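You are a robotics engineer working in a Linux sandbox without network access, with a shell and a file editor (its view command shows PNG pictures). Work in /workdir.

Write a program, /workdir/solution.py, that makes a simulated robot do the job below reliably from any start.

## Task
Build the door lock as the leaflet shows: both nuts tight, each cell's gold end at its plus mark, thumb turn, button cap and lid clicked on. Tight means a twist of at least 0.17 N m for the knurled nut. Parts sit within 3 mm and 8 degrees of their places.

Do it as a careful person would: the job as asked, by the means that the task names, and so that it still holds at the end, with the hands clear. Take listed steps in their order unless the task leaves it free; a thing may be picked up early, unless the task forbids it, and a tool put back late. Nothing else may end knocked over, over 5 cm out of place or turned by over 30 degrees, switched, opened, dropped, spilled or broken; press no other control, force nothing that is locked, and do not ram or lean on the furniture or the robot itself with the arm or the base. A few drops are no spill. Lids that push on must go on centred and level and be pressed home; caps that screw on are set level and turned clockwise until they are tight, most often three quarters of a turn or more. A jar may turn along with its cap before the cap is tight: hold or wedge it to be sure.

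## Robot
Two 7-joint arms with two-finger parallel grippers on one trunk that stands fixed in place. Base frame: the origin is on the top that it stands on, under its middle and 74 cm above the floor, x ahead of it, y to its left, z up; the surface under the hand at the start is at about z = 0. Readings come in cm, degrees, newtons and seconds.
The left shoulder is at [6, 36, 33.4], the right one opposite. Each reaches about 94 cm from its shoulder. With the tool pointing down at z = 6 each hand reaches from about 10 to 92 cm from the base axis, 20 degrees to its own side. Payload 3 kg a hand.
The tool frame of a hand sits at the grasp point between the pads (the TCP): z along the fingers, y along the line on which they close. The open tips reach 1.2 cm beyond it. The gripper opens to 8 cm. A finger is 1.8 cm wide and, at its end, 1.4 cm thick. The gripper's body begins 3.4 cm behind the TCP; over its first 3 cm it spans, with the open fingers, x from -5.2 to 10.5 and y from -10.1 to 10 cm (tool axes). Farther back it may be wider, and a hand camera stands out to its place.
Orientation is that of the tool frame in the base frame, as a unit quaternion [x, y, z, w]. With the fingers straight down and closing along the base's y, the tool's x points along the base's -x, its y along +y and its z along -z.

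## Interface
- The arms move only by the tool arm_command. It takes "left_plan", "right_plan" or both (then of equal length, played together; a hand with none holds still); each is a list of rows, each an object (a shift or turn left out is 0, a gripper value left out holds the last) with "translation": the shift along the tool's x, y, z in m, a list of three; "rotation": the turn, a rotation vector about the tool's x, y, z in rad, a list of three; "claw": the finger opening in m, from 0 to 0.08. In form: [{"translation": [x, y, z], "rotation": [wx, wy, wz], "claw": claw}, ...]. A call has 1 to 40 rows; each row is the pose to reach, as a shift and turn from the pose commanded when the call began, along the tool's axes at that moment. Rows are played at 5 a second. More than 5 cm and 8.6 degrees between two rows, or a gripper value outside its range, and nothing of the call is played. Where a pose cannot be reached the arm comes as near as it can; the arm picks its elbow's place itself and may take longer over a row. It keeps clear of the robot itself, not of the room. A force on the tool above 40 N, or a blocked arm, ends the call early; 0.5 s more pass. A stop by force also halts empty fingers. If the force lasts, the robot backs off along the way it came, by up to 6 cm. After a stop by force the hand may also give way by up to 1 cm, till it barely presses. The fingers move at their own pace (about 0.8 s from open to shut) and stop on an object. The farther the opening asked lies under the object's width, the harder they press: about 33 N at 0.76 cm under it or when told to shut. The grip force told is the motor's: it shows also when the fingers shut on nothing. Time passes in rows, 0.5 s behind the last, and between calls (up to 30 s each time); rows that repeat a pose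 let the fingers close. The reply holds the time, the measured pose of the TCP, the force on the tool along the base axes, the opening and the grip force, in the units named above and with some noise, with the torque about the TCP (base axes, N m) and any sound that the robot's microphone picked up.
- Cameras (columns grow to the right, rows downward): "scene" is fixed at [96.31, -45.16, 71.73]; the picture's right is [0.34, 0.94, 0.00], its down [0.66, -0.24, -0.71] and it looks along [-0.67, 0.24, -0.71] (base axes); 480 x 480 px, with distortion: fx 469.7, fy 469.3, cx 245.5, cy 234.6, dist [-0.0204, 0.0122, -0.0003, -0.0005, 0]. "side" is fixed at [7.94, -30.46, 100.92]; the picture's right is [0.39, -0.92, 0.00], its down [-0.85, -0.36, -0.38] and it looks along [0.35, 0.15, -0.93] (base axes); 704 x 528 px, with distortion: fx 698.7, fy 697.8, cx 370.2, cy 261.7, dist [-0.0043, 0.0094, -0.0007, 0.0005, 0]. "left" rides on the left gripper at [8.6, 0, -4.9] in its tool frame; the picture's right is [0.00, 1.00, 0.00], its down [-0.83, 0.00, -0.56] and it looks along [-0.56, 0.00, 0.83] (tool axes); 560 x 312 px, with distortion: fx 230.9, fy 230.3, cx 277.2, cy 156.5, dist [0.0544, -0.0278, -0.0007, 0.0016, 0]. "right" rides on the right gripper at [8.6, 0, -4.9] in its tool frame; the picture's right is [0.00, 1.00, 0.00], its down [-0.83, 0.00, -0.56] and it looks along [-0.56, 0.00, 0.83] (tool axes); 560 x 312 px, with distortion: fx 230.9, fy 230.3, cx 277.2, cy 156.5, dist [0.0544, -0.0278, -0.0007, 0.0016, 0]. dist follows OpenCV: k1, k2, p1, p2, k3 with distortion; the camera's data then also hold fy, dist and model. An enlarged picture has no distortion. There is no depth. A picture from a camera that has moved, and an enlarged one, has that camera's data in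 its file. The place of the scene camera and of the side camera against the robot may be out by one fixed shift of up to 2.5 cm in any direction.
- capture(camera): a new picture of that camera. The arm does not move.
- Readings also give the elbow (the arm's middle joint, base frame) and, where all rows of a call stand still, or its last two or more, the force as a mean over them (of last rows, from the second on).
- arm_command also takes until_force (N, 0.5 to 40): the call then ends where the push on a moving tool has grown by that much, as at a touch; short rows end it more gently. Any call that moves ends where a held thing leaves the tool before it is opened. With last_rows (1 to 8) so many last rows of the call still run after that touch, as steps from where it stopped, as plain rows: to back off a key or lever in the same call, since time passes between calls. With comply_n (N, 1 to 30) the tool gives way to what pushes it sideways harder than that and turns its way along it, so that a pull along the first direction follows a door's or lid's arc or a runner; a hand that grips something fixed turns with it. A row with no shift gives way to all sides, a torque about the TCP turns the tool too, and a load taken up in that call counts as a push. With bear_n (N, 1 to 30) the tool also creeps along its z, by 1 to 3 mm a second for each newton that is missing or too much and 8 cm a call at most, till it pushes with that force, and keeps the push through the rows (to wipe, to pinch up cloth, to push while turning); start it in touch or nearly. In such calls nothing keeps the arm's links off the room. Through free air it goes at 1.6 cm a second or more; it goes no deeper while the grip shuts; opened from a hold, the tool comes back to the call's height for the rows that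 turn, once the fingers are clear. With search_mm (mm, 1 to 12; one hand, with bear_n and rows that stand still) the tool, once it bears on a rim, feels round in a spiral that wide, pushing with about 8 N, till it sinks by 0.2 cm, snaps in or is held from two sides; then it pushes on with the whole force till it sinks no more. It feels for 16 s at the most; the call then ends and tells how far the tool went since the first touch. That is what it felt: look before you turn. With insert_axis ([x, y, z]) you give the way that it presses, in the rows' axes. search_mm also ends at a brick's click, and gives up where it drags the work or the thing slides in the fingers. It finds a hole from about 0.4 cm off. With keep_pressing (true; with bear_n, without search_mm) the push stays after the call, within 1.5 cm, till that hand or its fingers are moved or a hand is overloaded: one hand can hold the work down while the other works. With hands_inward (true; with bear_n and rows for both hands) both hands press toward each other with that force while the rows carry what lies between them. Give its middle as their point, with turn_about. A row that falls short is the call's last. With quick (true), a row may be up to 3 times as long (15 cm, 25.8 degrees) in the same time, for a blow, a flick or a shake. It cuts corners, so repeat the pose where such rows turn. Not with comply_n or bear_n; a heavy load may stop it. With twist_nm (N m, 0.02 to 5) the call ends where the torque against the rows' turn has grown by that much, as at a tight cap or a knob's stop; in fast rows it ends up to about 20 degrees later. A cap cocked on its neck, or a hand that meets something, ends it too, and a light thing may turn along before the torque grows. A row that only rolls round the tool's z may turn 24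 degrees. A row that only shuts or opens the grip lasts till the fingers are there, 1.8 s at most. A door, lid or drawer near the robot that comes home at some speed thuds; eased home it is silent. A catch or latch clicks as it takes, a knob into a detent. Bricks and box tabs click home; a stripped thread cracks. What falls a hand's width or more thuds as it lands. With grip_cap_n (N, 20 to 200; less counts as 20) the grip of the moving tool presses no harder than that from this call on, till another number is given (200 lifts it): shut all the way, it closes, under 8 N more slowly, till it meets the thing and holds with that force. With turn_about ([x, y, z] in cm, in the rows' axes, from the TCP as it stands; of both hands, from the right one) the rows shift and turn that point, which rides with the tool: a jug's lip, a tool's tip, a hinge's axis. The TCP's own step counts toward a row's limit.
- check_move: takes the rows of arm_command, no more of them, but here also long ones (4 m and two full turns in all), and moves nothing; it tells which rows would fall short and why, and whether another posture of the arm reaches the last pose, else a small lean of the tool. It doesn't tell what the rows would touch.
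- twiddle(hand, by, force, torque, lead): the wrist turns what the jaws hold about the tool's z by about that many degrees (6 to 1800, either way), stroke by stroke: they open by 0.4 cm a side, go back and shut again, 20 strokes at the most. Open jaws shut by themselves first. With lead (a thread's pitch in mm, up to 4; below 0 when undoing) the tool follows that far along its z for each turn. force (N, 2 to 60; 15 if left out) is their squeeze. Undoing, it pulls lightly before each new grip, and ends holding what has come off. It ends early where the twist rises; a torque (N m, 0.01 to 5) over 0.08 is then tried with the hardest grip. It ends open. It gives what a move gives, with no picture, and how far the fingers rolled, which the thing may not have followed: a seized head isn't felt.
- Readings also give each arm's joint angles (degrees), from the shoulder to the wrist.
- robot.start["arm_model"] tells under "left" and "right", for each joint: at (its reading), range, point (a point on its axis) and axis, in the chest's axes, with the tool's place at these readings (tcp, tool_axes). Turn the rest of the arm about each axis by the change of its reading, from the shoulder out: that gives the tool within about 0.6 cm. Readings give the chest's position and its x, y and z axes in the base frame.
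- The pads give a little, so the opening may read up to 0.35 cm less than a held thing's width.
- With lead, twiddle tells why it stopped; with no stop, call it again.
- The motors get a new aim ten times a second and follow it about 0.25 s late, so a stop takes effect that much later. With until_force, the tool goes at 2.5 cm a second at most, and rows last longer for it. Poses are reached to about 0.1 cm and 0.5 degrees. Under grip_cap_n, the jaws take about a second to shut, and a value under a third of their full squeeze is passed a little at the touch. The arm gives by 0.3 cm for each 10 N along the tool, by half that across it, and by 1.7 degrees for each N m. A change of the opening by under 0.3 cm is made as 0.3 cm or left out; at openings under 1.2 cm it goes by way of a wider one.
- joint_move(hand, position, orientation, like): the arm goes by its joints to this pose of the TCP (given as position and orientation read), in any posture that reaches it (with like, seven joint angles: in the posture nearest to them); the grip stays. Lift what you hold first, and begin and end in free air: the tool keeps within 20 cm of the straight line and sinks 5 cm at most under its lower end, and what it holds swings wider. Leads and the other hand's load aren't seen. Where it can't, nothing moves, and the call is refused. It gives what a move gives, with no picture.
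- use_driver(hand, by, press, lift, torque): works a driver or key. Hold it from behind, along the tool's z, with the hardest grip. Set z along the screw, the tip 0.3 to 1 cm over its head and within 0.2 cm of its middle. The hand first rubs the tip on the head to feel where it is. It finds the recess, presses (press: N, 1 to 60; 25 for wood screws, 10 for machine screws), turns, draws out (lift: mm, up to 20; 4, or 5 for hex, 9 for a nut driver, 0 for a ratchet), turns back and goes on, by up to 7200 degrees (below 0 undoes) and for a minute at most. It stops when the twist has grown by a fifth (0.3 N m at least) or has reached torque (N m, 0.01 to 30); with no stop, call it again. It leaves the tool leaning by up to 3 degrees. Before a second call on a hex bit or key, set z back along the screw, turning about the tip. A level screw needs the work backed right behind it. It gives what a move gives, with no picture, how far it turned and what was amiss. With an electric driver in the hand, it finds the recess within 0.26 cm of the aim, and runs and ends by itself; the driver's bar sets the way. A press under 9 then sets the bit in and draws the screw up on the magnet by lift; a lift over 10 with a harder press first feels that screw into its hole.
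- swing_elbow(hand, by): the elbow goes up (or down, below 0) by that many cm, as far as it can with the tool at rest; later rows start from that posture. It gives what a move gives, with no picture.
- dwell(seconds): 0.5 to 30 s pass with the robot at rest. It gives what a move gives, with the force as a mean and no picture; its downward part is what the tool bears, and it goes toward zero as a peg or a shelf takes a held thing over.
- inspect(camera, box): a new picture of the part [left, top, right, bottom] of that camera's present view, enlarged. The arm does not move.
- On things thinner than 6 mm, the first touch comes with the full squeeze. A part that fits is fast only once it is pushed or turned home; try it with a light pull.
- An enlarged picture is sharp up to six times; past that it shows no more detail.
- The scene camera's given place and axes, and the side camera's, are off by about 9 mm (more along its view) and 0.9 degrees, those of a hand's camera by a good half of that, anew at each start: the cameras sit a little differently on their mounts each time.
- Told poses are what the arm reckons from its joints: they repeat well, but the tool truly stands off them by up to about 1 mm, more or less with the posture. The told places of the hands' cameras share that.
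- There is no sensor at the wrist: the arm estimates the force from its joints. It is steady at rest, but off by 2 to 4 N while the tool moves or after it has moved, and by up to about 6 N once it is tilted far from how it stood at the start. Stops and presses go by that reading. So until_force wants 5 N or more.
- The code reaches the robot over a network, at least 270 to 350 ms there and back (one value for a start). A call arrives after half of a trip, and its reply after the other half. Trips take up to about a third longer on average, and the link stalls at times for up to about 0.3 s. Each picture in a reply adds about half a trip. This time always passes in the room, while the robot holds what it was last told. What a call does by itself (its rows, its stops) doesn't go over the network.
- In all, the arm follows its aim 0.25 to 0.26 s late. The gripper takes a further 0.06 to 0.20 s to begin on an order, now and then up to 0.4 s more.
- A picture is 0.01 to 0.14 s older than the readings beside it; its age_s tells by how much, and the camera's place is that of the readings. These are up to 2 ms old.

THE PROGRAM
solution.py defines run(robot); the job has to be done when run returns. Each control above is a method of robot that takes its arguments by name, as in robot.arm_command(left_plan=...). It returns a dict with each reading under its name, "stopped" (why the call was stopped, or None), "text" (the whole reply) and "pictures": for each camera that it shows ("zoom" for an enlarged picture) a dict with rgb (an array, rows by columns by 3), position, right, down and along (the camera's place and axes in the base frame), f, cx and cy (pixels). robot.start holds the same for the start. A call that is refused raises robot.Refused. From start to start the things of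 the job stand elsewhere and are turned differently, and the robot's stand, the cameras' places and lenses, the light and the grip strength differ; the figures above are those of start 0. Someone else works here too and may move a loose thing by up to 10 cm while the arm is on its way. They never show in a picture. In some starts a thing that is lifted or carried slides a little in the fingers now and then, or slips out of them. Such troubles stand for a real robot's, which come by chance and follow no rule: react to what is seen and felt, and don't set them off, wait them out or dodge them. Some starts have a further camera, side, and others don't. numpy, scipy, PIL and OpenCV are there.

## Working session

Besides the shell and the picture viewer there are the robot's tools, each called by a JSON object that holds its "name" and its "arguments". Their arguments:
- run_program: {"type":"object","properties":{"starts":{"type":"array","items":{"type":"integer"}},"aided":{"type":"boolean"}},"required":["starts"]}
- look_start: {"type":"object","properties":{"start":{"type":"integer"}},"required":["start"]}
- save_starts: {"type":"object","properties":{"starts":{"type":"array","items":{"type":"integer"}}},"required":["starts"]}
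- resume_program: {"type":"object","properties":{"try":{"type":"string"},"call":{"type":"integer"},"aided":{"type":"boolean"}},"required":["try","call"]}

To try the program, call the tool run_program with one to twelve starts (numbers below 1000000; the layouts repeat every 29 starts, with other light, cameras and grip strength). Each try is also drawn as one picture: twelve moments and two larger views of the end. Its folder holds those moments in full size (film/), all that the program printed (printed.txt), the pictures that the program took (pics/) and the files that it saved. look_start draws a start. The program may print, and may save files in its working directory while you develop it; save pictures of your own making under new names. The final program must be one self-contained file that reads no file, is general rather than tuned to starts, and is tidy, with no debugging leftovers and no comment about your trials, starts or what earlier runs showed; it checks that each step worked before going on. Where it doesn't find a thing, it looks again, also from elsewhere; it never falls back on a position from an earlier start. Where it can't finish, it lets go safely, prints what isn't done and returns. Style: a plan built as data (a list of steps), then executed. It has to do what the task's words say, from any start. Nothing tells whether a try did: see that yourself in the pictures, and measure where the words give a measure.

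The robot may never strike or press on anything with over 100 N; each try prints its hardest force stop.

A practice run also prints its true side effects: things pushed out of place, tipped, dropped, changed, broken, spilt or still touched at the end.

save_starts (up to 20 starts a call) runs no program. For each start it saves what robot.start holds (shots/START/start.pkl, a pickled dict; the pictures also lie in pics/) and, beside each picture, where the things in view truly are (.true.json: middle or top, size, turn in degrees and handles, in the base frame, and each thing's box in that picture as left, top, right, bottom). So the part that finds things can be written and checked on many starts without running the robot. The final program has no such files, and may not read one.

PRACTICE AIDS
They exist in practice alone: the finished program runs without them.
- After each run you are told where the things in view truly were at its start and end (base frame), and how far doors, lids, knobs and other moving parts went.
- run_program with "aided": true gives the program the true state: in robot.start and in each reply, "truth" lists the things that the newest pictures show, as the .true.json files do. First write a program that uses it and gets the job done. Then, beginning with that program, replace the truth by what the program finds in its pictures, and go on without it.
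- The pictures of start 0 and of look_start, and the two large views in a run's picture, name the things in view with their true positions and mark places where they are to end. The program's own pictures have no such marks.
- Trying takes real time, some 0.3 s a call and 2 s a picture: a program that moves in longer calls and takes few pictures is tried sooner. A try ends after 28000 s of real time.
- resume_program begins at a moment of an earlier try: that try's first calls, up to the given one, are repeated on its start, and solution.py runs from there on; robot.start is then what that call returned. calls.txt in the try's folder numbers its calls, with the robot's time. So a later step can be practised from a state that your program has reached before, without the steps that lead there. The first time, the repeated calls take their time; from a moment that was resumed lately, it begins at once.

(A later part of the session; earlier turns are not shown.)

```bash
cd /workdir && cat src/h_look.py src/f_bench.py src/i_steps.py
```

```text
# ---------------------------------------------------------------- looking round

LOOSE = sorted((RACK, *PARTS), key=lambda kind: -kind.radius)
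FACING_THE_ROBOT = range(-165, 0, 15)


class Station:
    """The robot at its table: moves the hands about and keeps track of what lies where.

    `suspects` are lacking parts as seen with little trust, and `phantoms` the places at which such a sight proved wrong.
    `doubted` are the places of strays that gave trouble, and `misread` those where one view alone is not believed for now.
    """

    def __init__(self, robot):
        self.room, self.bench = Room(), Bench()
        self.link = Link(robot, self.room)
        self.arms = {hand: Arm(hand, self.link, self.room) for hand in HANDS}
        self.surveyed, self.suspects, self.phantoms = False, [], []
        self.doubted, self.misread = [], []

    @property
    def base(self):
        return self.bench.first(BASE)

    # -- moving

    def rise(self, arm, height=CLEAR_HEIGHT):
        """Draws the hand back from the work, gently at first; by its joints if it cannot go straight."""
        if arm.at[2, 3] < height - 0.5:
            start, end = arm.aim[2, 3], height + 2 * abs(arm.aim[2, 0])
            levels = start + np.cumsum([GENTLE] * 4 + [1.2] + [2.5] * 8)
            with suppress(Shortfall):
                arm.path([raised(arm.aim, level) for level in (*levels[levels < end], end)])
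            if arm.at[2, 3] < height - 1.5:
                arm.swing(arm.overhead)

    def waits(self, hand):
        return np.abs(JOINT_WEIGHT * (self.room.posture[hand] - self.room.parked[hand])).max() < 15

    def park(self, arm):
        if not self.waits(arm.name):
            self.rise(arm)
            arm.travel(self.room.parked[arm.name])

    def go(self, arm, posture):
        if not arm.load:
            self.rise(arm)
        self.park(self.arms[OTHER[arm.name]])
        arm.travel(posture)

    def go_look(self, point, distances, hands=HANDS, yaws=range(0, 360, 45), leans=(30, 15, 0), earlier=()):
        """Brings a hand's camera over a point, from another side than in the earlier pictures, and gives that arm."""
        options = []
        for hand, distance, lean, yaw in itertools.product(hands, distances, leans, yaws):
            tool = tool_at((0, 0, 0), yaw + yaw_of(self.base.at), lean)
            tool = shift(*(point - apply(tool @ MOUNT, [0, 0, distance]))) @ tool
            q, cost = self.room.choices(hand, tool)
            if len(q):
                alike = sum(20 * np.exp(-(tilt_of(inv(picture.at) @ tool @ MOUNT) / 25) ** 2) for picture in earlier)
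                options.append((cost[0] + alike + (yaw % 180 > 0) + abs(leans[0] - lean) / 8 + 3 * self.waits(hand), hand, q[0]))
        if not options:
            raise Trouble('no hand can look there')
        _, hand, q = min(options, key=lambda option: option[0])
        self.go(self.arms[hand], q)
        return self.arms[hand]

    # -- seeing

    def view(self, arm, picture, thing, *its_parts):
        """A picture with the solids that may hide parts of a thing in it."""
        return picture, [*self.bench.solids(thing.xy, thing.kind.radius + 10, [thing, *its_parts]),
                         *placed(finger_solids(arm.width), picture.tool)]

    def in_sight(self, arm, picture, points, without=()):
        """Which points show well in a hand's picture."""
        eye = picture.at[:3, 3]
        local = apply(inv(picture.at), points)
        clear = picture.inside(picture.pixels(local), 3) & (norm(local[:, :2]) < 1.4 * local[:, 2])
        clear &= norm((points - eye)[:, :2]) < 1.3 * (eye - points)[:, 2]
        solids = [*self.bench.solids(eye, 99, without), *self.room.tall, *placed(finger_solids(arm.width), picture.tool)]
        clear[clear] = ~blocked(eye, points[clear], solids) & ~self.room.hides(eye, points[clear], arm.name)
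        return clear

    def shows(self, arm, picture, thing):
        """The share of a thing's top that would show in the picture; none if the picture's border cuts it."""
        if not picture.inside(picture.project(thing.surround(0))).all():
            return 0.0
        top = apply(thing.at, np.vstack(list(probes(thing.kind)[0].values())) + [0, 0, 0.05])
        return self.in_sight(arm, picture, top, [thing]).mean()

    def examine(self, arm, thing, margin=1.0):
        """Takes a close look at where a thing is thought to be and sets its pose right; tells whether it is there."""
        picture = arm.close_up(thing.surround(margin + thing.strayed / 2))
        kinds = sorted(thing.kind.part.lies if thing.strayed else [thing.kind], key=lambda kind: kind is not thing.kind)
        LAST[:] = []
        guess = pose((*thing.xy, self.bench.ground(thing)), yaw_of(thing.at))
        found = identify(self.view(arm, picture, thing), kinds, guess, thing in self.bench.things)
        trace('examine', thing.kind.name, thing.at[:3, 3], yaw_of(thing.at), found and round(tilt_of(found[0].rest)), [f'{tilt_of(k.rest):.0f}:{e:.2f}/{s:.2f}' for k, e, s, *_ in LAST], truly(self.link, thing.kind.part, found[1] @ found[0].rest if found else thing.at))
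        if found:
            thing.kind, thing.at = found
        return bool(found)

    def notice(self, arm):
        """Forgets the things that have left their places in the hand's view, and adds those that are lacking."""
        picture = arm.picture()
        for thing in [t for t in self.bench.things if t.kind.part in PARTS and not (t.fitted or t.perched)]:
            unlike = likeness(picture, thing.kind, thing.at) < 0.4 or abs(thing.at[2, 3] - self.bench.ground(thing)) > 0.3
            if unlike and self.shows(arm, picture, thing) > 0.9 and not self.examine(arm, thing):
                self.bench.forget(thing)
        eye = picture.at[:3, 3]
        picture.account_for([*self.bench.solids(eye, 99), *self.room.tall, *placed(finger_solids(arm.width), picture.tool)])
        for part in filter(self.bench.lacks, LOOSE):
            hits = [(score + 0.1 * (kind is part), Thing(kind, at)) for kind in (part.lies if self.surveyed else [part])
                    for score, at in spot(picture, kind, eye, 1.3 * eye[2], self.bench.lacks(part) + 2,
                                          usable=lambda points: self.in_sight(arm, picture, points)) if score > 0.36]
            tried = []
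            for score, thing in sorted(hits, key=lambda hit: -hit[0]):
                if (self.bench.lacks(part) and all(norm(thing.xy - xy) > 1.2 for xy in tried) and self.bench.has_room(thing)
                        and all(norm(thing.xy - xy) > 5 for xy in self.misread) and self.shows(arm, picture, thing) > 0.75):
                    tried.append(thing.xy)
                    trace('  hit', part.name, tilt_of(thing.kind.rest), score)
                    thing.strayed = self.surveyed
                    if self.examine(arm, thing) and self.bench.has_room(thing):
                        self.bench.things.append(thing)
                        picture.account_for(thing.solids)
        return picture

    def search(self, kinds, around):
        """Looks over the table, near a point first and then again from other heights, till none of these kinds is lacking."""
        grid = apply(self.base.at, list(itertools.product(range(-66, 67, 3), range(-33, 43, 3), [0.7])))
        grid = grid[~blocked(np.array([*self.base.xy, 999]), grid, self.base.solids + self.room.tall)]
        grid = grid[cdist(grid, list(SHOULDER.values())).min(1) < 95]
        for distances in ((30, 35), (23, 40)):
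            unseen = grid
            while len(unseen) > len(grid) / 60 and any(map(self.bench.lacks, kinds)):
                worth = (cdist(unseen, unseen) < 18) @ np.exp(-norm(unseen[:, :2] - around[:2]) / 20)
                target = unseen[worth.argmax()]
                unseen = unseen[norm(unseen - target) > 6]
                with suppress(Trouble):
                    arm = self.go_look(target, distances)
                    trace('station', arm.name, apply(inv(self.base.at), target), self.link.readings['t'])
                    unseen = unseen[~self.in_sight(arm, self.notice(arm), unseen)]

    def glance(self, xy):
        """Looks down on a place for lacking parts, and trusts only those that lie well clear of other things."""
        known = list(self.bench.things)
        with suppress(Trouble):
            self.notice(self.go_look(np.array([*xy, 0.7]), (30, 35)))
        self.bench.things = [thing for thing in self.bench.things if thing in known or self.bench.clearance(thing) > 1.5]

    def study(self, xy, reach=7.5, earlier=()):
        """Looks at a place from three sides for the parts that are lacking, however they lie; again if in doubt."""
        middle, pictures, views = np.array([*xy, 2.5]), list(earlier), []
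        span = reach + max(part.radius for part in PARTS if self.bench.lacks(part))
        solids = [*self.bench.solids(xy, span + 3), *self.room.tall]
        for leans in ((30, 15), (5, 15), (5, 15)):
            with suppress(Trouble):
                arm = self.go_look(middle, (span + 23, span + 19), leans=leans, earlier=pictures)
                arm.grip(8)
                pictures.append(arm.close_up(circle(*middle, span)))
                views.append((pictures[-1], solids + placed(finger_solids(arm.width), pictures[-1].tool)))
        for part in filter(self.bench.lacks, PARTS) if len(views) > 1 else ():
            LAST[:] = []
            trust, kind, at = discover(views, part, middle, reach, solids, self.phantoms)
            trace('study', part.name, middle, len(views), trust, reach, kind and (round(tilt_of(kind.rest)), apply(at, kind.middle).round(1).tolist(), round(tilt_of(at))), [f'{e:.2f}/{c:.2f}' for k, e, c, *_ in sorted(LAST, key=lambda x: -x[1] * x[2])[:3]], truth_of(self.link, part))
            if trust >= 1:
                self.bench.things.append(self.bench.stray(kind, at))
            elif trust:
                self.suspects.append((trust, self.bench.stray(kind, at)))
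                if not earlier:
                    self.study(apply(at, kind.middle)[:2], 2.5, pictures)

    def seek(self, around):
        """Looks for the parts that have gone from a place: there, on the things near it, on the table, and on the rest."""
        tops = [*apply(self.base.at, [(x, 0, 0) for x in (-8, 0, 8)])[:, :2],
                *(t.xy for t in self.bench.things if t.kind in (COVER, LID, RACK) and not t.fitted)]
        tops.sort(key=lambda xy: norm(xy - around))
        near, far = ([partial(self.study, xy) for xy in tops if low < norm(xy - around) <= high] for low, high in ((4, 18), (18, 999)))
        self.suspects = []
        for look in (partial(self.glance, around), partial(self.study, around), *near, partial(self.search, PARTS, around), *far):
            if any(map(self.bench.lacks, PARTS)):
                look()
        for _, thing in sorted(self.suspects, key=lambda suspect: -suspect[0]):
            if self.bench.lacks(thing.kind.part):
                self.bench.things.append(thing)
        self.misread = []

    def doubt(self, thing):
        """Notes trouble with a stray. It may lie on something, so every second time it is to be found from several sides."""
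        self.doubted.append(thing.xy)
        if sum(norm(thing.xy - xy) < 3 for xy in self.doubted) % 2 == 0:
            self.misread.append(thing.xy)
            if thing in self.bench.things:
                self.bench.forget(thing)

    # -- getting to know the place

    def survey(self):
        """Finds the base, the leaflet and the parts, and tells at which end of each slot the plus mark is."""
        leaflet = self.find_base()
        for arm in sorted(self.arms.values(), key=lambda arm: self.waits(arm.name)):
            plus_ends = next(filter(None, (self.calibrate(arm, way) for way in (0, 15, 30, 8, 22))), None)
            if not plus_ends:
                raise Trouble(f'the {arm.name} camera does not show the base clearly')
            self.notice(arm)
        self.room.tall = [LEAFLET_STAND.moved(self.base.at @ leaflet)]
        self.bench.fixed = np.array([point for point in self.room.tall[0].skin(0.5) if point[2] < 7])
        self.search(LOOSE, self.base.xy)
        self.surveyed = True
        return plus_ends

    def find_base(self):
        """Finds the base in any picture and makes sure of it from above; tells the leaflet's pose in its frame."""
        pictures, guesses = [Picture(data) for data in self.link.robot.start['pictures'].values()], []
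        for attempt in range(6):
            guesses += [hit for picture in pictures for hit in spot(picture, BASE, (35, 0), 55, yaws=FACING_THE_ROBOT)[:1]]
            guesses.sort(key=lambda hit: hit[0])
            trace('base', [round(g[0], 2) for g in guesses])
            pictures = []
            with suppress(Trouble):
                if not guesses or guesses[-1][0] < 0.65 - 0.05 * attempt:
                    pictures = self.draw_back(15 * attempt)
                    continue
                guess = guesses.pop()[1]
                self.bench.things = [Thing(BASE, guess, True)]
                self.room.furnish(guess, BEHIND_BASE.moved(guess))
                pictures = [self.go_look(apply(guess, [0, 13, 0]), (38, 44), yaws=range(10 * attempt, 360, 45)).picture()]
                base = self.locate(pictures[0], guess)
                leaflet, shown = spot_leaflet(pictures[0], base, placed(finger_solids(8), pictures[0].tool))
                trace('leaflet', untwist(inv(base) @ leaflet), shown)
                if shown < 14 - 3 * attempt:
                    continue
                self.base.at = base
                self.room.furnish(base, LEAFLET_STAND.moved(leaflet))
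                return inv(base) @ leaflet
        raise Trouble('the base and the leaflet are not to be found')

    def draw_back(self, swing):
        """Takes the hands up and outward, and gives new pictures from all cameras."""
        for arm in self.arms.values():
            arm.travel(folded(arm.q[0] + swing * np.sign(SHOULDER[arm.name][1]), *FOLDS[3]))
        return [Picture(self.link.call('capture', camera=name)['pictures'][name]) for name in self.link.robot.start['pictures']]

    def locate(self, picture, guess):
        """The pose of the base, which stands near a guess and is turned about the same; its slots look all alike."""
        view = picture, placed(finger_solids(8), picture.tool)
        starts = [guess, *(at for _, at in spot(picture, BASE, guess[:3, 3], 6, 2, yaw_of(guess) + np.arange(-10, 11, 5))[:2])]
        fits = [fit([view], BASE.solids, at @ shift(1.8 * slots), (3, 2, 0.3, 1, 1, 4), 1.3) for at in starts for slots in range(-2, 3)]
        trace('locate base', [(untwist(inv(guess) @ f[0])[[0, 1, 5]].round(1).tolist(), round(f[1], 2)) for f in sorted(fits, key=lambda f: -f[1])[:3]])
        at, edges = max(fits, key=lambda found: found[1], default=(None, 0))
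        if edges < 0.56:
            raise Trouble('the base is not in view')
        return pose((*at[:2, 3], 0), yaw_of(at))

    def calibrate(self, arm, way):
        """Finds how the camera sits on the hand, from the fingers and the level base, and reads the plus marks."""
        with suppress(Trouble):
            self.go_look(self.base.at[:3, 3], (23, 27), [arm.name], range(way, 360, 45))
            arm.grip(7)
            whole = arm.picture()
            arm.mount, _ = mount_by_fingers(whole, arm.width)
            whole.at = whole.tool @ MOUNT @ arm.mount
            base = self.locate(whole, self.base.at)
            holder, works = (arm.close_up(apply(base, [(x * side, y, 2) for x in (0, 11) for y in (-6, 6)])) for side in (-1, 1))
            marks = arm.close_up(apply(arm.at, np.vstack([m.points for m in finger_marks(arm.width)])))
            views = [(picture, placed(finger_solids(arm.width), picture.tool)) for picture in (whole, holder, works)]
            for _ in range(3):
                arm.mount, fingers = mount_by_fingers(marks, arm.width, arm.mount)
                for picture, _ in views:
                    picture.at = picture.tool @ MOUNT @ arm.mount
                seen, edges = fit(views, BASE.solids, base, (1, 1, 1, 2, 2, 3))
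                arm.mount = mount_by_base(whole, seen)
                base = whole.tool @ MOUNT @ arm.mount @ inv(whole.at) @ seen
            gold = [[sample(shade(holder, 'gold'), holder.project(apply(seen, plus_mark(slot, end)))[None]).mean()
                     for end in (1, -1)] for slot in SLOTS]
            lead = np.array(gold) @ [1, -1]
            trace('calibrated', arm.name, untwist(arm.mount), base[:3, 3], yaw_of(base), seen[2, 3], fingers, edges, lead)
            if fingers > 0.35 and edges > 0.6 and np.abs(lead).min() > 0.25:
                self.base.at = pose((*base[:2, 3], 0), yaw_of(base))
                return np.sign(lead).tolist()
        return None


# ---------------------------------------------------------------- what lies where

@dataclass(eq=False)
class Thing:
    """A thing at its level pose. One that has `strayed` from where it first lay may lie in any way."""
    kind: Kind
    at: np.ndarray
    fitted: bool = False
    strayed: bool = False

    @property
    def fallen(self):
        return self.kind is not self.kind.part

    @property
    def perched(self):
        """Whether it rests on or against another thing, in a way of its own."""
        return self.kind not in self.kind.part.lies

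    @property
    def solids(self):
        return placed(self.kind.solids, self.at)

    @property
    def points(self):
        return apply(self.at, self.kind.points)

    @property
    def middle(self):
        return apply(self.at, self.kind.middle)

    @property
    def xy(self):
        return self.at[:2, 3]

    def surround(self, margin):
        """Points that enclose all that the thing may take up, and a margin."""
        points = np.vstack([apply(self.at @ doubt, self.kind.points) for doubt in self.kind.doubts])
        return (points[:, None] + circle(0, 0, 0, margin, 4)).reshape(-1, 3)


class Bench:
    """The things on the table, as last seen, the places from which things have gone, and points on what is `fixed`."""

    def __init__(self, things=()):
        self.things, self.gaps, self.fixed = list(things), [], np.zeros((0, 3))

    def forget(self, thing):
        self.things.remove(thing)
        self.gaps.append(thing.xy)

    def first(self, kind):
        return next((t for t in self.things if t.kind is kind), None)

    def loose(self, kind):
        return [t for t in self.things if t.kind.part is kind and not t.fitted]

    def lacks(self, kind):
        return PARTS.get(kind, 1) - sum(t.kind.part is kind for t in self.things)

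    def has_room(self, thing):
        """Whether a thing could lie there without being inside another; a cell may lie on the rack."""
        top = apply(thing.at, np.vstack(list(probes(thing.kind)[0].values()))) * [1, 1, 0]
        others = [t for t in self.near(thing.xy, thing.kind.radius, [thing]) if {t.kind, thing.kind} != {CELL, RACK}]
        return not others or blocked(np.array([*thing.xy, 999]), top, [s for t in others for s in t.solids]).mean() < 0.2

    def clearance(self, thing):
        """The gap between a thing and the others, as seen from above."""
        return cdist(thing.points[:, :2], self.skin(thing.xy, thing.kind.radius + 3, [thing])[:, :2]).min(initial=3)

    def ground(self, thing):
        """The height at which a loose thing lies: on the table, or a cell on the rack."""
        rack = self.first(RACK)
        on_rack = rack and thing.kind is CELL and np.all(np.abs(apply(inv(rack.at), thing.at[:3, 3])[:2]) < (7.4, 1.2))
        return 0.5 if on_rack else 0.0

    def stray(self, kind, at):
        """The thing that is seen at this pose: one that lies level on the table, or else one that is perched."""
        level = Thing(kind, pose(at[:3, 3], yaw_of(at)), strayed=True)
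        if tilt_of(at) < 7 and abs(at[2, 3] - self.ground(level)) < 0.35:
            return level
        perched = kind.part.perched(at @ kind.rest)
        return Thing(perched, at @ kind.rest @ inv(perched.rest), strayed=True)

    def near(self, xy, reach, without=()):
        return [t for t in self.things if t not in without and norm(t.xy - xy[:2]) < reach + t.kind.radius]

    def solids(self, xy, reach, without=()):
        return [s for t in self.near(xy, reach, without) for s in t.solids]

    def skin(self, xy, reach, without=()):
        fixed = self.fixed[norm(self.fixed[:, :2] - xy[:2]) < reach]
        return np.vstack([fixed, *(apply(t.at, t.kind.skin) for t in self.near(xy, reach, without))])


# ---------------------------------------------------------------- the leaflet's steps

@dataclass(eq=False)
class Step:
    """A part and its seat in the base's frame.

    The part meets its guides `entry` above the seat and is let go `stop` above it. `finish` is what makes it fast,
    and `spots` are the places along its y at which it is pressed, one after the other. A part that `spins` in its
    seat is pushed home while the fingers still hold it straight.
    """
    kind: Kind
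    seat: np.ndarray
    entry: float
    finish: str = ''
    stop: float = 0.0
    spots: tuple = (0.0,)
    spins: bool = False

    @property
    def slack(self):
        """How far short the part may stop and still be in its guides; a cell rests on its springs."""
        return 0.35 if self.finish == 'press' else min(0.3, 0.45 * (self.entry - self.stop))

    @property
    def sink(self):
        """How far the part goes down on a thread."""
        return self.stop if self.finish == 'screw' else 0.0


COVER_SEAT = shift(4.3, 0, DECK)
COVER_TOP = DECK + 3.4


def leaflet_steps(plus_ends):
    """The plan, for a holder with its plus marks at these ends (1 or -1 along y).

    A cell is pressed down at its plus end first, so that the nub does not catch on the holder's wall.
    """
    return [*(Step(CELL, pose((x, 0, DECK), 90 - 90 * end), 1.0, 'press', 0.65, (2.9, -2.9)) for x, end in zip(SLOTS, plus_ends)),
            Step(BUZZER, shift(*RING, DECK), 0.4),
            Step(BOLT, shift(BOLT_PIN[0] + 2.14, BOLT_PIN[1], DECK), 1.05),
            Step(BOARD, shift(1.3, -3.22, 2.2), 0.75),
            Step(MOTOR, shift(*CRADLE, DECK), 0.4),
            Step(LARGE_GEAR, shift(*SPINDLE, 2.2), 4.55),
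            Step(SMALL_GEAR, shift(*POST, 2.2), 1.75),
            Step(COVER, COVER_SEAT, 5.1),
            *(Step(NUT, shift(*stud, COVER_TOP), 0.9, 'screw', 0.6) for stud in STUDS),
            Step(CAP, COVER_SEAT @ shift(*STEM, 3.4), 0.65, 'click'),
            Step(TURN, shift(*SPINDLE, DECK + 4.6), 0.5, 'click', spins=True),
            Step(LID, shift(-6.3, 0, DECK), 3.4, 'click')]
```

```bash
cd /workdir && cat src/b_arm.py src/c_motion.py
```

```text
# ---------------------------------------------------------------- the arms
# Joint angles are kept in the right arm's sense; the left arm reads its roll joints the other way.

HANDS = ('left', 'right')
OTHER = {'left': 'right', 'right': 'left'}
SHOULDER = {'left': np.array([6.0, 36.0, 33.4]), 'right': np.array([6.0, -36.0, 33.4])}
SENSE = {'left': np.array([-1, 1, -1, 1, -1, 1, -1.0]), 'right': np.ones(7)}
MIRROR = {'left': np.array([1, -1, 1.0]), 'right': np.ones(3)}
JOINT_RANGE = np.array([[-164, 164], [-99, 99], [-164, 164], [6, 174], [-164, 164], [-33, 179], [-209, 119.0]])
LIMITS = {h: np.sort(JOINT_RANGE * SENSE[h][:, None], axis=1) for h in HANDS}
LINKS = np.array([[0, 0, 0], [0, 0, 0], [0, 0, 31.6], [8.25, 0, 0], [-8.25, 0, 38.4], [0, 0, 0], [-8.8, 0, 0]])
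AXES = (2, 1, 2, 1, 2, 1, 2)
TOOL_LENGTH = 20.7
POINTING_DOWN = turn(y=180)
MOUNT = shift(8.6, 0, -4.9) @ turn(y=-34.2) @ turn(z=90)
TIP = 1.2
EMPTY_HAND = 4.0
CLEAR_HEIGHT = 14.0

# Spheres (x, y, z, radius) that cover each link in its own frame; the last list is in the tool frame.
LINK_SPHERES = [
    [(0, -7.3, 0, 5.8), (0, -3, 0, 5.8), (0, -4, -7, 5.6), (0, -1, -12.5, 5.6), (0, 0, -17, 5.8)],
    [(0, 7.3, 0, 5.8), (0, 3, 0, 5.8), (0, 4, 7, 5.6), (0, 1, 12.5, 5.6), (0, 0, 17, 5.8)],
    [(0, 0, -10, 5.8), (3, 2, -4.5, 5.8), (8.25, 6, 0, 5.5), (8.25, 2, 0, 5.7)],
    [(0, -2, 0, 5.7), (0, -6, 0, 5.5), (-5.2, -2, 4.5, 5.8), (-8.25, 0, 10, 5.8)],
    [(0, 0, -23, 5.8), (0, 3, -18.5, 5.3), (0, 6.5, -14, 3.8), (0, 8.3, -10, 3.5), (0, 9.3, -6, 3.7),
     (0, 8.3, 0, 5), (0, 4.5, 0, 5.2)],
    [(0, -0.8, 0, 5.2), (-4.5, 0, -0.5, 5.2), (-8.8, 0, -4, 5), (-8.8, 0, 1, 5)],
    [(0, 0, -13, 5.1), (0, -6, -12.3, 3.4), (0, 0, -7, 3.5), (0, 4, -6.7, 3.3), (0, -4, -6.7, 3.3),
     (0, 7.2, -6.3, 3.1), (0, -7.2, -6.3, 3.1), (0, 7.2, -9.5, 3.1), (0, -7.2, -9.5, 3.1),
     (-3, 0, -6, 2.3), (-3, 0, -9, 2.3), (5.3, 0, -8, 1.5), (8.5, 0, -5.9, 2.3)],
]
SPHERE_LINK = np.concatenate([[k] * len(s) for k, s in enumerate(LINK_SPHERES)])
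SPHERES = np.vstack(LINK_SPHERES)
SPHERES[SPHERE_LINK == 6, 2] += TOOL_LENGTH
FOOT_SPHERES = np.array([(0, 0, 10, 5.9), (0.3, 0, 3, 7.2), (-6, 0, 5, 7.5), (-3, 5, -1, 5), (-3, -5, -1, 5),
                         (-10.5, 4.5, 0, 5.8), (-10.5, -4.5, 0, 5.8)])
# The robot keeps a margin between its arms, and stays out of a cylinder (radius, height) round each foot.
OWN_MARGIN = 2.2
FOOT_ZONE = (10.1, 13.9)
MAST_SPHERES = np.array([(0, 0, 2.5, 5.6), (3, 0, 9.5, 4.4), (-2, 0, 9.5, 4.4), (-7, 0, 9.5, 4.4)]
                        + [(0.23 * (12 - z), 0, z, 2.8) for z in np.arange(14, 76, 3.5)] + [(-17, 0, 85, 13)])
STAND_SPHERES = np.vstack([MAST_SPHERES] + [FOOT_SPHERES + [*SHOULDER[h][:2], 0, 0] for h in HANDS])


def rotations(axis, angles):
    """Rotation matrices about y (axis 1) or z (axis 2)."""
    c, s = np.cos(np.radians(angles)), np.sin(np.radians(angles))
    R = np.zeros(np.shape(angles) + (3, 3))
    i, j = (2, 0) if axis == 1 else (0, 1)
    R[..., axis, axis], R[..., i, i], R[..., j, j], R[..., j, i], R[..., i, j] = 1, c, c, s, -s
    return R


def link_frames(hand, q):
    """Axes (n, 7, 3, 3) and origins (n, 7, 3) of the links for postures q (n, 7)."""
    R, p = np.eye(3), np.tile(SHOULDER[hand], (len(q), 1))
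    axes, origins = [], []
    for k in range(7):
        p = p + R @ LINKS[k]
        R = R @ rotations(AXES[k], q[:, k])
        axes.append(R)
        origins.append(p)
    return np.stack(axes, 1), np.stack(origins, 1)


def tool_pose(hand, q):
    R, p = link_frames(hand, np.array([q]))
    T = pose(p[0, 6] + TOOL_LENGTH * R[0, 6, :, 2])
    T[:3, :3] = R[0, 6]
    return T


def tool_points(hand, q):
    R, p = link_frames(hand, q)
    return p[:, 6] + TOOL_LENGTH * R[:, 6, :, 2]


def tool_at(xyz, yaw=0.0, lean=0.0):
    """The tool pointing down, camera behind it as seen along `yaw`, tips leant toward the camera's side."""
    return pose(xyz, yaw) @ POINTING_DOWN @ turn(y=lean)


def postures(hand, T, step=4.0):
    """All postures that give this tool pose, for rolls of the last joint `step` apart."""
    q7 = np.tile(np.arange(*LIMITS[hand][6], step), 2)
    branch = np.repeat([1, -1], len(q7) // 2)
    R6 = T[:3, :3] @ rotations(2, -q7)
    back = SHOULDER[hand] - (apply(T, [0, 0, -TOOL_LENGTH]) - R6 @ LINKS[6])
    upper, fore = LINKS[2] + LINKS[3], LINKS[4]
    with np.errstate(invalid='ignore'):
        bend = np.arccos((norm(back) ** 2 - upper @ upper - fore @ fore) / (2 * norm(upper) * norm(fore)))
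        q4 = np.degrees(bend + np.arctan2(upper[0], upper[2]) - np.arctan2(fore[0], fore[2]))
        v4 = -(rotations(1, -q4) @ upper + fore)
        v6 = np.einsum('nji,nj->ni', R6, back)
        q6 = np.degrees(branch * np.arccos(v4[:, 2] / np.hypot(v6[:, 0], v6[:, 2])) - np.arctan2(v6[:, 0], v6[:, 2]))
    v5 = np.einsum('nij,nj->ni', rotations(1, q6), v6)
    q5 = np.degrees(np.arctan2(0, v4[:, 0]) - np.arctan2(v5[:, 1], v5[:, 0]))
    R3 = R6 @ rotations(1, -q6) @ rotations(2, -q5) @ rotations(1, -q4)
    q1 = np.degrees(np.arctan2(R3[:, 1, 2], R3[:, 0, 2]))
    q2 = np.degrees(np.arccos(R3[:, 2, 2].clip(-1, 1)))
    q3 = np.degrees(np.arctan2(R3[:, 2, 1], -R3[:, 2, 0]))
    q = np.vstack([np.c_[wrap(np.c_[q1 + flip, sign * q2, q3 + flip, q4, q5, q6]), q7]
                   for sign, flip in ((1, 0), (-1, 180))])
    return q[limit_room(hand, q) > 0]


def limit_room(hand, q):
    return np.minimum(q - LIMITS[hand][:, 0], LIMITS[hand][:, 1] - q).min(-1)


def follow(hand, q, T, steps=4):
    """The postures through which the least joint motion takes the tool straight to T."""
    start = tool_pose(hand, q)
    path = [np.array(q, float)]
    for k in range(1, steps + 1):
        goal, q = between(start, T, k / steps), path[-1].copy()
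        for _ in range(3):
            R, p = (a[0] for a in link_frames(hand, q[None]))
            tcp = p[6] + TOOL_LENGTH * R[6, :, 2]
            axes = R[np.arange(7), :, AXES]
            J = np.c_[np.cross(axes, tcp - p), 30 * axes].T
            miss = np.r_[goal[:3, 3] - tcp, 30 * cv2.Rodrigues(goal[:3, :3] @ R[6].T)[0][:, 0]]
            q += np.degrees(J.T @ np.linalg.solve(J @ J.T + 0.01 * np.eye(6), miss))
        path.append(q)


def between(A, B, share):
    return A @ twist(untwist(inv(A) @ B) * share)


def sphere_centres(hand, q):
    R, p = link_frames(hand, q)
    return np.einsum('nkij,kj->nki', R[:, SPHERE_LINK], SPHERES[:, :3] * MIRROR[hand]) + p[:, SPHERE_LINK]


# ---------------------------------------------------------------- moving clear of things

class Trouble(Exception):
    """A step did not work; the program may try it again."""


class Impasse(Exception):
    """The job cannot be brought any further."""


class Refusal(Trouble):
    """The robot would not do a call."""


class Snag(Trouble):
    """Something is in a hand's way."""


class Shortfall(Snag):
    """An arm cannot go as far as it was sent."""


# What may end one try at a step: trouble with the work, or a view or posture that the numerics cannot handle.
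SETBACKS = (Trouble, ArithmeticError, LookupError, ValueError, RuntimeError, cv2.error)
SELF_PAIRS = np.array([(i, j) for i, j in itertools.combinations(range(len(SPHERES)), 2)
                       if SPHERE_LINK[j] - SPHERE_LINK[i] >= 4
                       or SPHERE_LINK[i] == 4 and SPHERE_LINK[j] == 6 and SPHERES[i, 2] < -5])
GENTLE = 0.6
JOINT_WEIGHT = np.array([1, 1, 1, 1, 0.6, 0.6, 0.35])
FOLDS = ((-44, 140), (-30, 125), (-35, 105), (-20, 85), (-25, 75))


def folded(way, shoulder, elbow):
    """An arm drawn in toward its own foot, with the tool pointing down."""
    return np.array([way, shoulder, 0, elbow, 0, 180 - shoulder - elbow, 0.0])


class Room:
    """What the links must keep clear of: the robot itself, the table, walls and tall things.

    The robot stops short of itself unasked, so where there is no other way that margin may be cut by `daring`.
    """

    def __init__(self):
        self.walls = np.zeros((0, 4))
        self.tall, self.daring = [], 0.0
        self.posture, self.parked = {}, {}
        self.refused = {hand: [] for hand in HANDS}
        self.random = np.random.default_rng(0)

    def furnish(self, base, stand):
        """Sets the walls behind and beside the work, and a place for each arm to wait that is far from the work."""
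        feet = apply(inv(base), list(SHOULDER.values()))[:, 0]
        back = apply(inv(base), stand.points.mean(0))[1] + 4
        self.walls = np.array([(0, -1, 0, back), (1, 0, 0, max(64, 14 - feet.min())),
                               (-1, 0, 0, max(64, 14 + feet.max()))]) @ inv(base)
        self.tall = [stand]
        places = [*itertools.product(range(-40, 41, 16), range(-20, 21, 10)), *itertools.product((-9, 0, 9), (-4, 4))]
        tools = [base @ tool_at((x, y, 5), yaw) for x, y in places for yaw in range(0, 360, 90)]
        self.parked = {}
        self.parked = {hand: self.waiting_posture(hand, base, tools) for hand in HANDS}

    def waiting_posture(self, hand, base, tools):
        """The folded posture that is least in the way of the other arm at these tool poses, and easy to swing to."""
        theirs = np.vstack([self.choices(OTHER[hand], T)[0][:1] for T in tools])
        if not len(theirs):
            raise Trouble('the work is out of reach')
        centres = sphere_centres(OTHER[hand], theirs).reshape(-1, 3)
        toward = np.degrees(np.arctan2(*(base[:3, 3] - SHOULDER[hand])[1::-1]))

        def cost(q):
            gaps = cdist(centres, sphere_centres(hand, q[None])[0]).reshape(len(theirs), -1).min(1)
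            cramped = max(0, 3 - self.clearance(hand, np.linspace(np.r_[toward, q[1:]], q, 16), {}).min())
            overhead = max(0, 55 - norm((tool_pose(hand, q) - base)[:2, 3]))
            return abs(q[0] - toward) / 30 - q[3] / 25 + 8 * np.clip(26 - gaps, 0, 14).mean() + 3 * cramped + overhead / 6

        return min((folded(way, *bend) for way in range(-150, 151, 15) for bend in FOLDS), key=cost)

    def clearance(self, hand, q, others, load=0.0):
        """The least gap of each posture, with the other arm as in `others` and a ball of radius `load` in hand."""
        centres, radii, links = sphere_centres(hand, q), SPHERES[:, 3], SPHERE_LINK
        i, j = SELF_PAIRS.T
        own = [norm(centres[:, i] - centres[:, j]) - radii[i] - radii[j] - np.where(links[i] < 2, OWN_MARGIN, -0.5)]
        gaps = [centres[..., 2] - radii + np.where(links < 6, -4.5, 2)]
        for shoulder in SHOULDER.values():
            outer = centres[:, links >= 2]
            beyond = np.stack([norm((outer - shoulder)[..., :2]), outer[..., 2]], -1) - FOOT_ZONE
            own.append(norm(beyond.clip(0)) + beyond.max(-1).clip(None, 0) - radii[links >= 2])
        if load:
            centres = np.concatenate([centres, tool_points(hand, q)[:, None]], 1)
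            radii, links = np.r_[radii, load], np.r_[links, 6]
        fixed = STAND_SPHERES
        if OTHER[hand] in others:
            other = sphere_centres(OTHER[hand], others[OTHER[hand]][None])[0]
            fixed = np.vstack([fixed, np.c_[other, SPHERES[:, 3] + OWN_MARGIN]])
        outer = links >= 2
        apart = cdist(centres[:, outer].reshape(-1, 3), fixed[:, :3]) - fixed[:, 3]
        own.append(apart.min(1).reshape(len(q), -1) - radii[outer])
        gaps += [centres[:, outer] @ wall[:3] + wall[3] - radii[outer] for wall in self.walls]
        gaps += [(centres @ s.planes[:, :3].T + s.planes[:, 3]).max(-1) - radii for s in self.tall]
        return np.minimum(np.hstack(own).min(1) + self.daring, np.hstack(gaps).min(1))

    def hides(self, eye, points, hand=None):
        """Which points the robot hides from an eye, not counting the hand that carries the eye."""
        balls = np.vstack([STAND_SPHERES] + [np.c_[sphere_centres(h, self.posture[h][None])[0], SPHERES[:, 3]]
                                             [(SPHERE_LINK < 6) | (h != hand)] for h in HANDS])
        rays, centres = points - eye, balls[:, :3] - eye
        share = (rays @ centres.T / norm(rays)[:, None] ** 2).clip(0, 1)
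        return (norm(share[..., None] * rays[:, None] - centres) < balls[:, 3]).any(1)

    def strain(self, hand, q):
        """How awkward each posture is, or how like one that the robot refused; infinite where it is not free."""
        spare, gap = limit_room(hand, q), self.clearance(hand, q, self.parked)
        cost = ((q[:, 2] / 50) ** 2 + (q[:, 4] / 60) ** 2 + 25 / spare.clip(1) + 6 / gap.clip(0.5, 8)
                + (np.minimum(q[:, 3] - 60, 0) / 15) ** 2
                + sum(8 * np.exp(-(norm((q - refused)[:, :6]) / 40) ** 2) for refused in self.refused[hand]))
        return np.where((spare > 7) & (gap > 0.7), cost, np.inf)

    def choices(self, hand, T):
        """Free postures for a tool pose with their costs, the most comfortable first."""
        q = postures(hand, T)
        q = q[(limit_room(hand, q) > 13) & (np.abs(q[:, 2]) < 100) & (np.abs(q[:, 4]) < 120) & (q[:, 3] > 35)]
        cost = self.strain(hand, q) if len(q) else np.zeros(0)
        order = np.argsort(cost)[:np.isfinite(cost).sum()]
        return q[order], cost[order]

    def route(self, hand, start, goal, load):
        """Postures through which straight joint moves lead to the goal, well above the work."""
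        ends = np.array([start, goal])
        at_ends = self.clearance(hand, ends, self.posture, load) - 0.3
        floor = min(CLEAR_HEIGHT + 2, tool_points(hand, ends)[:, 2].min()) - 1.5

        def free(a, b):
            q = np.linspace(a, b, 2 + int(np.abs(JOINT_WEIGHT * (b - a)).max() / 2))
            level = link_frames(hand, q)[0][:, 6, 2, 2].max() < -0.2
            need = (at_ends + (cdist(q * JOINT_WEIGHT, ends * JOINT_WEIGHT) - 15).clip(0) / 15).min(1).clip(None, 2.5)
            return (level and tool_points(hand, q)[:, 2].min() > floor
                    and np.all(self.clearance(hand, q, self.posture, load) > need))

        if free(start, goal):
            return [goal]
        trees = [[[start]], [[goal]]]
        for attempt in range(2500):
            aim = self.random.normal(start + self.random.random() * (goal - start), (15 + attempt / 25) * JOINT_WEIGHT)
            aim = aim.clip(LIMITS[hand][:, 0] + 14, LIMITS[hand][:, 1] - 14)
            grown = []
            for tree in trees:
                path = min(tree, key=lambda p: norm(JOINT_WEIGHT * (p[-1] - aim)))
                for share in (1.0, 0.3):
                    step = path[-1] + share * (aim - path[-1])
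                    if free(path[-1], step):
                        tree.append(path + [step])
                        grown += [tree[-1]] * (share == 1)
                        break
            if len(grown) == 2:
                path, short = grown[0] + grown[1][-2::-1], [start]
                while len(path) > 1:
                    path = path[next((k for k in range(len(path) - 1, 1, -1) if free(path[0], path[k])), 1):]
                    short.append(path[0])
                return short[1:]
        raise Trouble(f'no free way for the {hand} arm')

    def lowered(self, hand, q, height, load):
        """A posture like this one with the tool down at a height, if that is free."""
        T = tool_pose(hand, q)
        way = follow(hand, q, shift(z=min(0, height - T[2, 3])) @ T)
        free = (limit_room(hand, way) > 13) & (self.clearance(hand, way, self.posture, load) > 2.5)
        return way[max(0, [*free, False].index(False) - 1)]


class Arm:
    """One arm with its hand and camera.

    `load` is how far what it holds stands out from the grasp point, and `overhead` the posture that it last travelled to.
    """

    def __init__(self, name, link, room):
        self.name, self.link, self.room = name, link, room
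        self.lens = Picture(link.robot.start['pictures'][name])
        self.mount = np.eye(4)
        self.load = 0.0
        self.aim, self.overhead = self.at, self.q

    def reading(self, key):
        return np.array(self.link.readings[f'{self.name}_{key}'], float)

    @property
    def at(self):
        T = pose(self.reading('position'))
        T[:3, :3] = Rotation.from_quat(self.reading('orientation')).as_matrix()
        return T

    @property
    def q(self):
        return self.reading('joint angles') * SENSE[self.name]

    @property
    def width(self):
        return float(self.reading('gripper_width'))

    def can_reach(self, goal):
        return self.room.strain(self.name, follow(self.name, self.q, goal)[1:]).max() < np.inf

    def play(self, rows, **options):
        return self.link.call('arm_command', **{f'{self.name}_plan': rows}, **options)

    def path(self, poses, **options):
        """Goes through poses, one a row. With until_force or twist_nm it tells whether it was stopped."""
        moves = [untwist(inv(self.aim) @ T) for T in poses]
        stopped = self.play([{'translation': (move[:3] / 100).tolist(), 'rotation': np.radians(move[3:]).tolist()}
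                             for move in moves], **options)['stopped']
        astray = norm(untwist(inv(poses[-1]) @ self.at) / [1, 1, 1, 5, 5, 5]) > 0.7
        self.aim = self.at if stopped or astray else poses[-1]
        if astray and not stopped:
            self.room.refused[self.name].append(self.q)
            raise Shortfall(f'the {self.name} hand did not get where it was sent')
        if stopped and not options:
            raise Trouble(f'the {self.name} hand was stopped')
        return bool(stopped)

    def line(self, goal, pace=GENTLE, **options):
        """Goes straight, `pace` cm a row."""
        move = untwist(inv(self.aim) @ goal)
        count = int(np.clip(np.ceil(max(norm(move[:3]) / pace, norm(move[3:]) / 7)), 1, 40))
        return self.path([between(self.aim, goal, k / count) for k in range(1, count + 1)], **options)

    def roll(self, angle):
        """Turns the hand quickly about its own axis."""
        count = int(abs(angle) / 23) + 1
        self.path([self.aim @ turn(z=angle * k / count) for k in range(1, count + 1)])

    def grip(self, opening, most_n=200):
        if self.play([{'claw': float(np.clip(opening, 0, 8)) / 100}], grip_cap_n=most_n)['stopped']:
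            self.aim = self.at
        return self.width

    def release(self, opening):
        """Opens the fingers, and wider for as long as they still clamp something."""
        for wider in opening + np.array([0, 0.4, 0.8]):
            if self.grip(wider) < wider - 0.15 or self.reading('grip_force') < 8:
                break

    def travel(self, goal):
        """Goes by the joints to a posture on a way that is clear, and level if the hand holds something.

        The robot finds its own way past a piece that it refuses.
        """
        corners, pieces = [self.q, *self.room.route(self.name, self.q, goal, self.load or EMPTY_HAND)], []
        for start, end in zip(corners, corners[1:]):
            way = tool_points(self.name, np.linspace(start, end, 9))
            bow = norm(way - np.linspace(way[0], way[-1], 9)).max()
            count = 1 + int(max(np.sqrt(bow / (1.5 if self.load else 5)), np.abs(JOINT_WEIGHT * (end - start)).max() / 70))
            pieces.extend(np.linspace(start, end, count + 1)[1:])
        height = tool_points(self.name, np.array([self.q, goal]))[:, 2].max()
        for q in pieces[:-1]:
            with suppress(Refusal):
                self.swing(self.room.lowered(self.name, q, height, self.load) if self.load else q)
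        try:
            self.swing(goal)
        except Refusal:
            self.room.refused[self.name].append(goal)
            raise
        self.overhead = goal

    def swing(self, q):
        T = tool_pose(self.name, q)
        stopped = self.link.call('joint_move', hand=self.name, position=T[:3, 3].tolist(),
                                 orientation=Rotation.from_matrix(T[:3, :3]).as_quat().tolist(),
                                 like=(q * SENSE[self.name]).tolist())['stopped']
        self.aim = T
        if stopped or norm((self.at - T)[:3, 3]) > 2:
            self.aim = self.at
            raise Trouble(f'the {self.name} arm was stopped on its way')

    def picture(self, box=None):
        if box is None:
            data = self.link.call('capture', camera=self.name)['pictures'][self.name]
        else:
            data = self.link.call('inspect', camera=self.name, box=[int(round(b)) for b in box])['pictures']['zoom']
        picture = Picture(data)
        picture.tool = picture.told @ inv(MOUNT)
        picture.tool[:3, 3] = self.reading('position')
        picture.at = picture.tool @ MOUNT @ self.mount
        return picture

    def close_up(self, points, most=4.0):
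        """A picture enlarged to just hold these points."""
        self.lens.at = self.at @ MOUNT @ self.mount
        size = np.array([self.lens.width, self.lens.height])
        uv = self.lens.project(points).clip(0, size)
        half = size / 2 * np.clip(np.max((np.ptp(uv, axis=0) + 16) / size), 1 / most, 1)
        middle = np.clip((uv.min(0) + uv.max(0)) / 2, half, size - half)
        return self.picture(np.r_[middle - half, middle + half])


class Link:
    """The robot, with its newest readings and the number of clicks that it has heard."""

    def __init__(self, robot, room):
        self.robot, self.room, self.readings, self.clicks = robot, room, {}, 0
        self.note(robot.start)

    def note(self, reply):
        self.readings.update(reply)
        for hand in HANDS:
            self.room.posture[hand] = np.array(self.readings[f'{hand}_joint angles'], float) * SENSE[hand]

    def call(self, control, **arguments):
        try:
            reply = getattr(self.robot, control)(**arguments)
        except self.robot.Refused as refusal:
            raise Refusal(f'{control} was refused: {refusal}') from None
        self.note(reply)
        self.clicks += 'snap' in str(reply.get('heard'))
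        return reply
```

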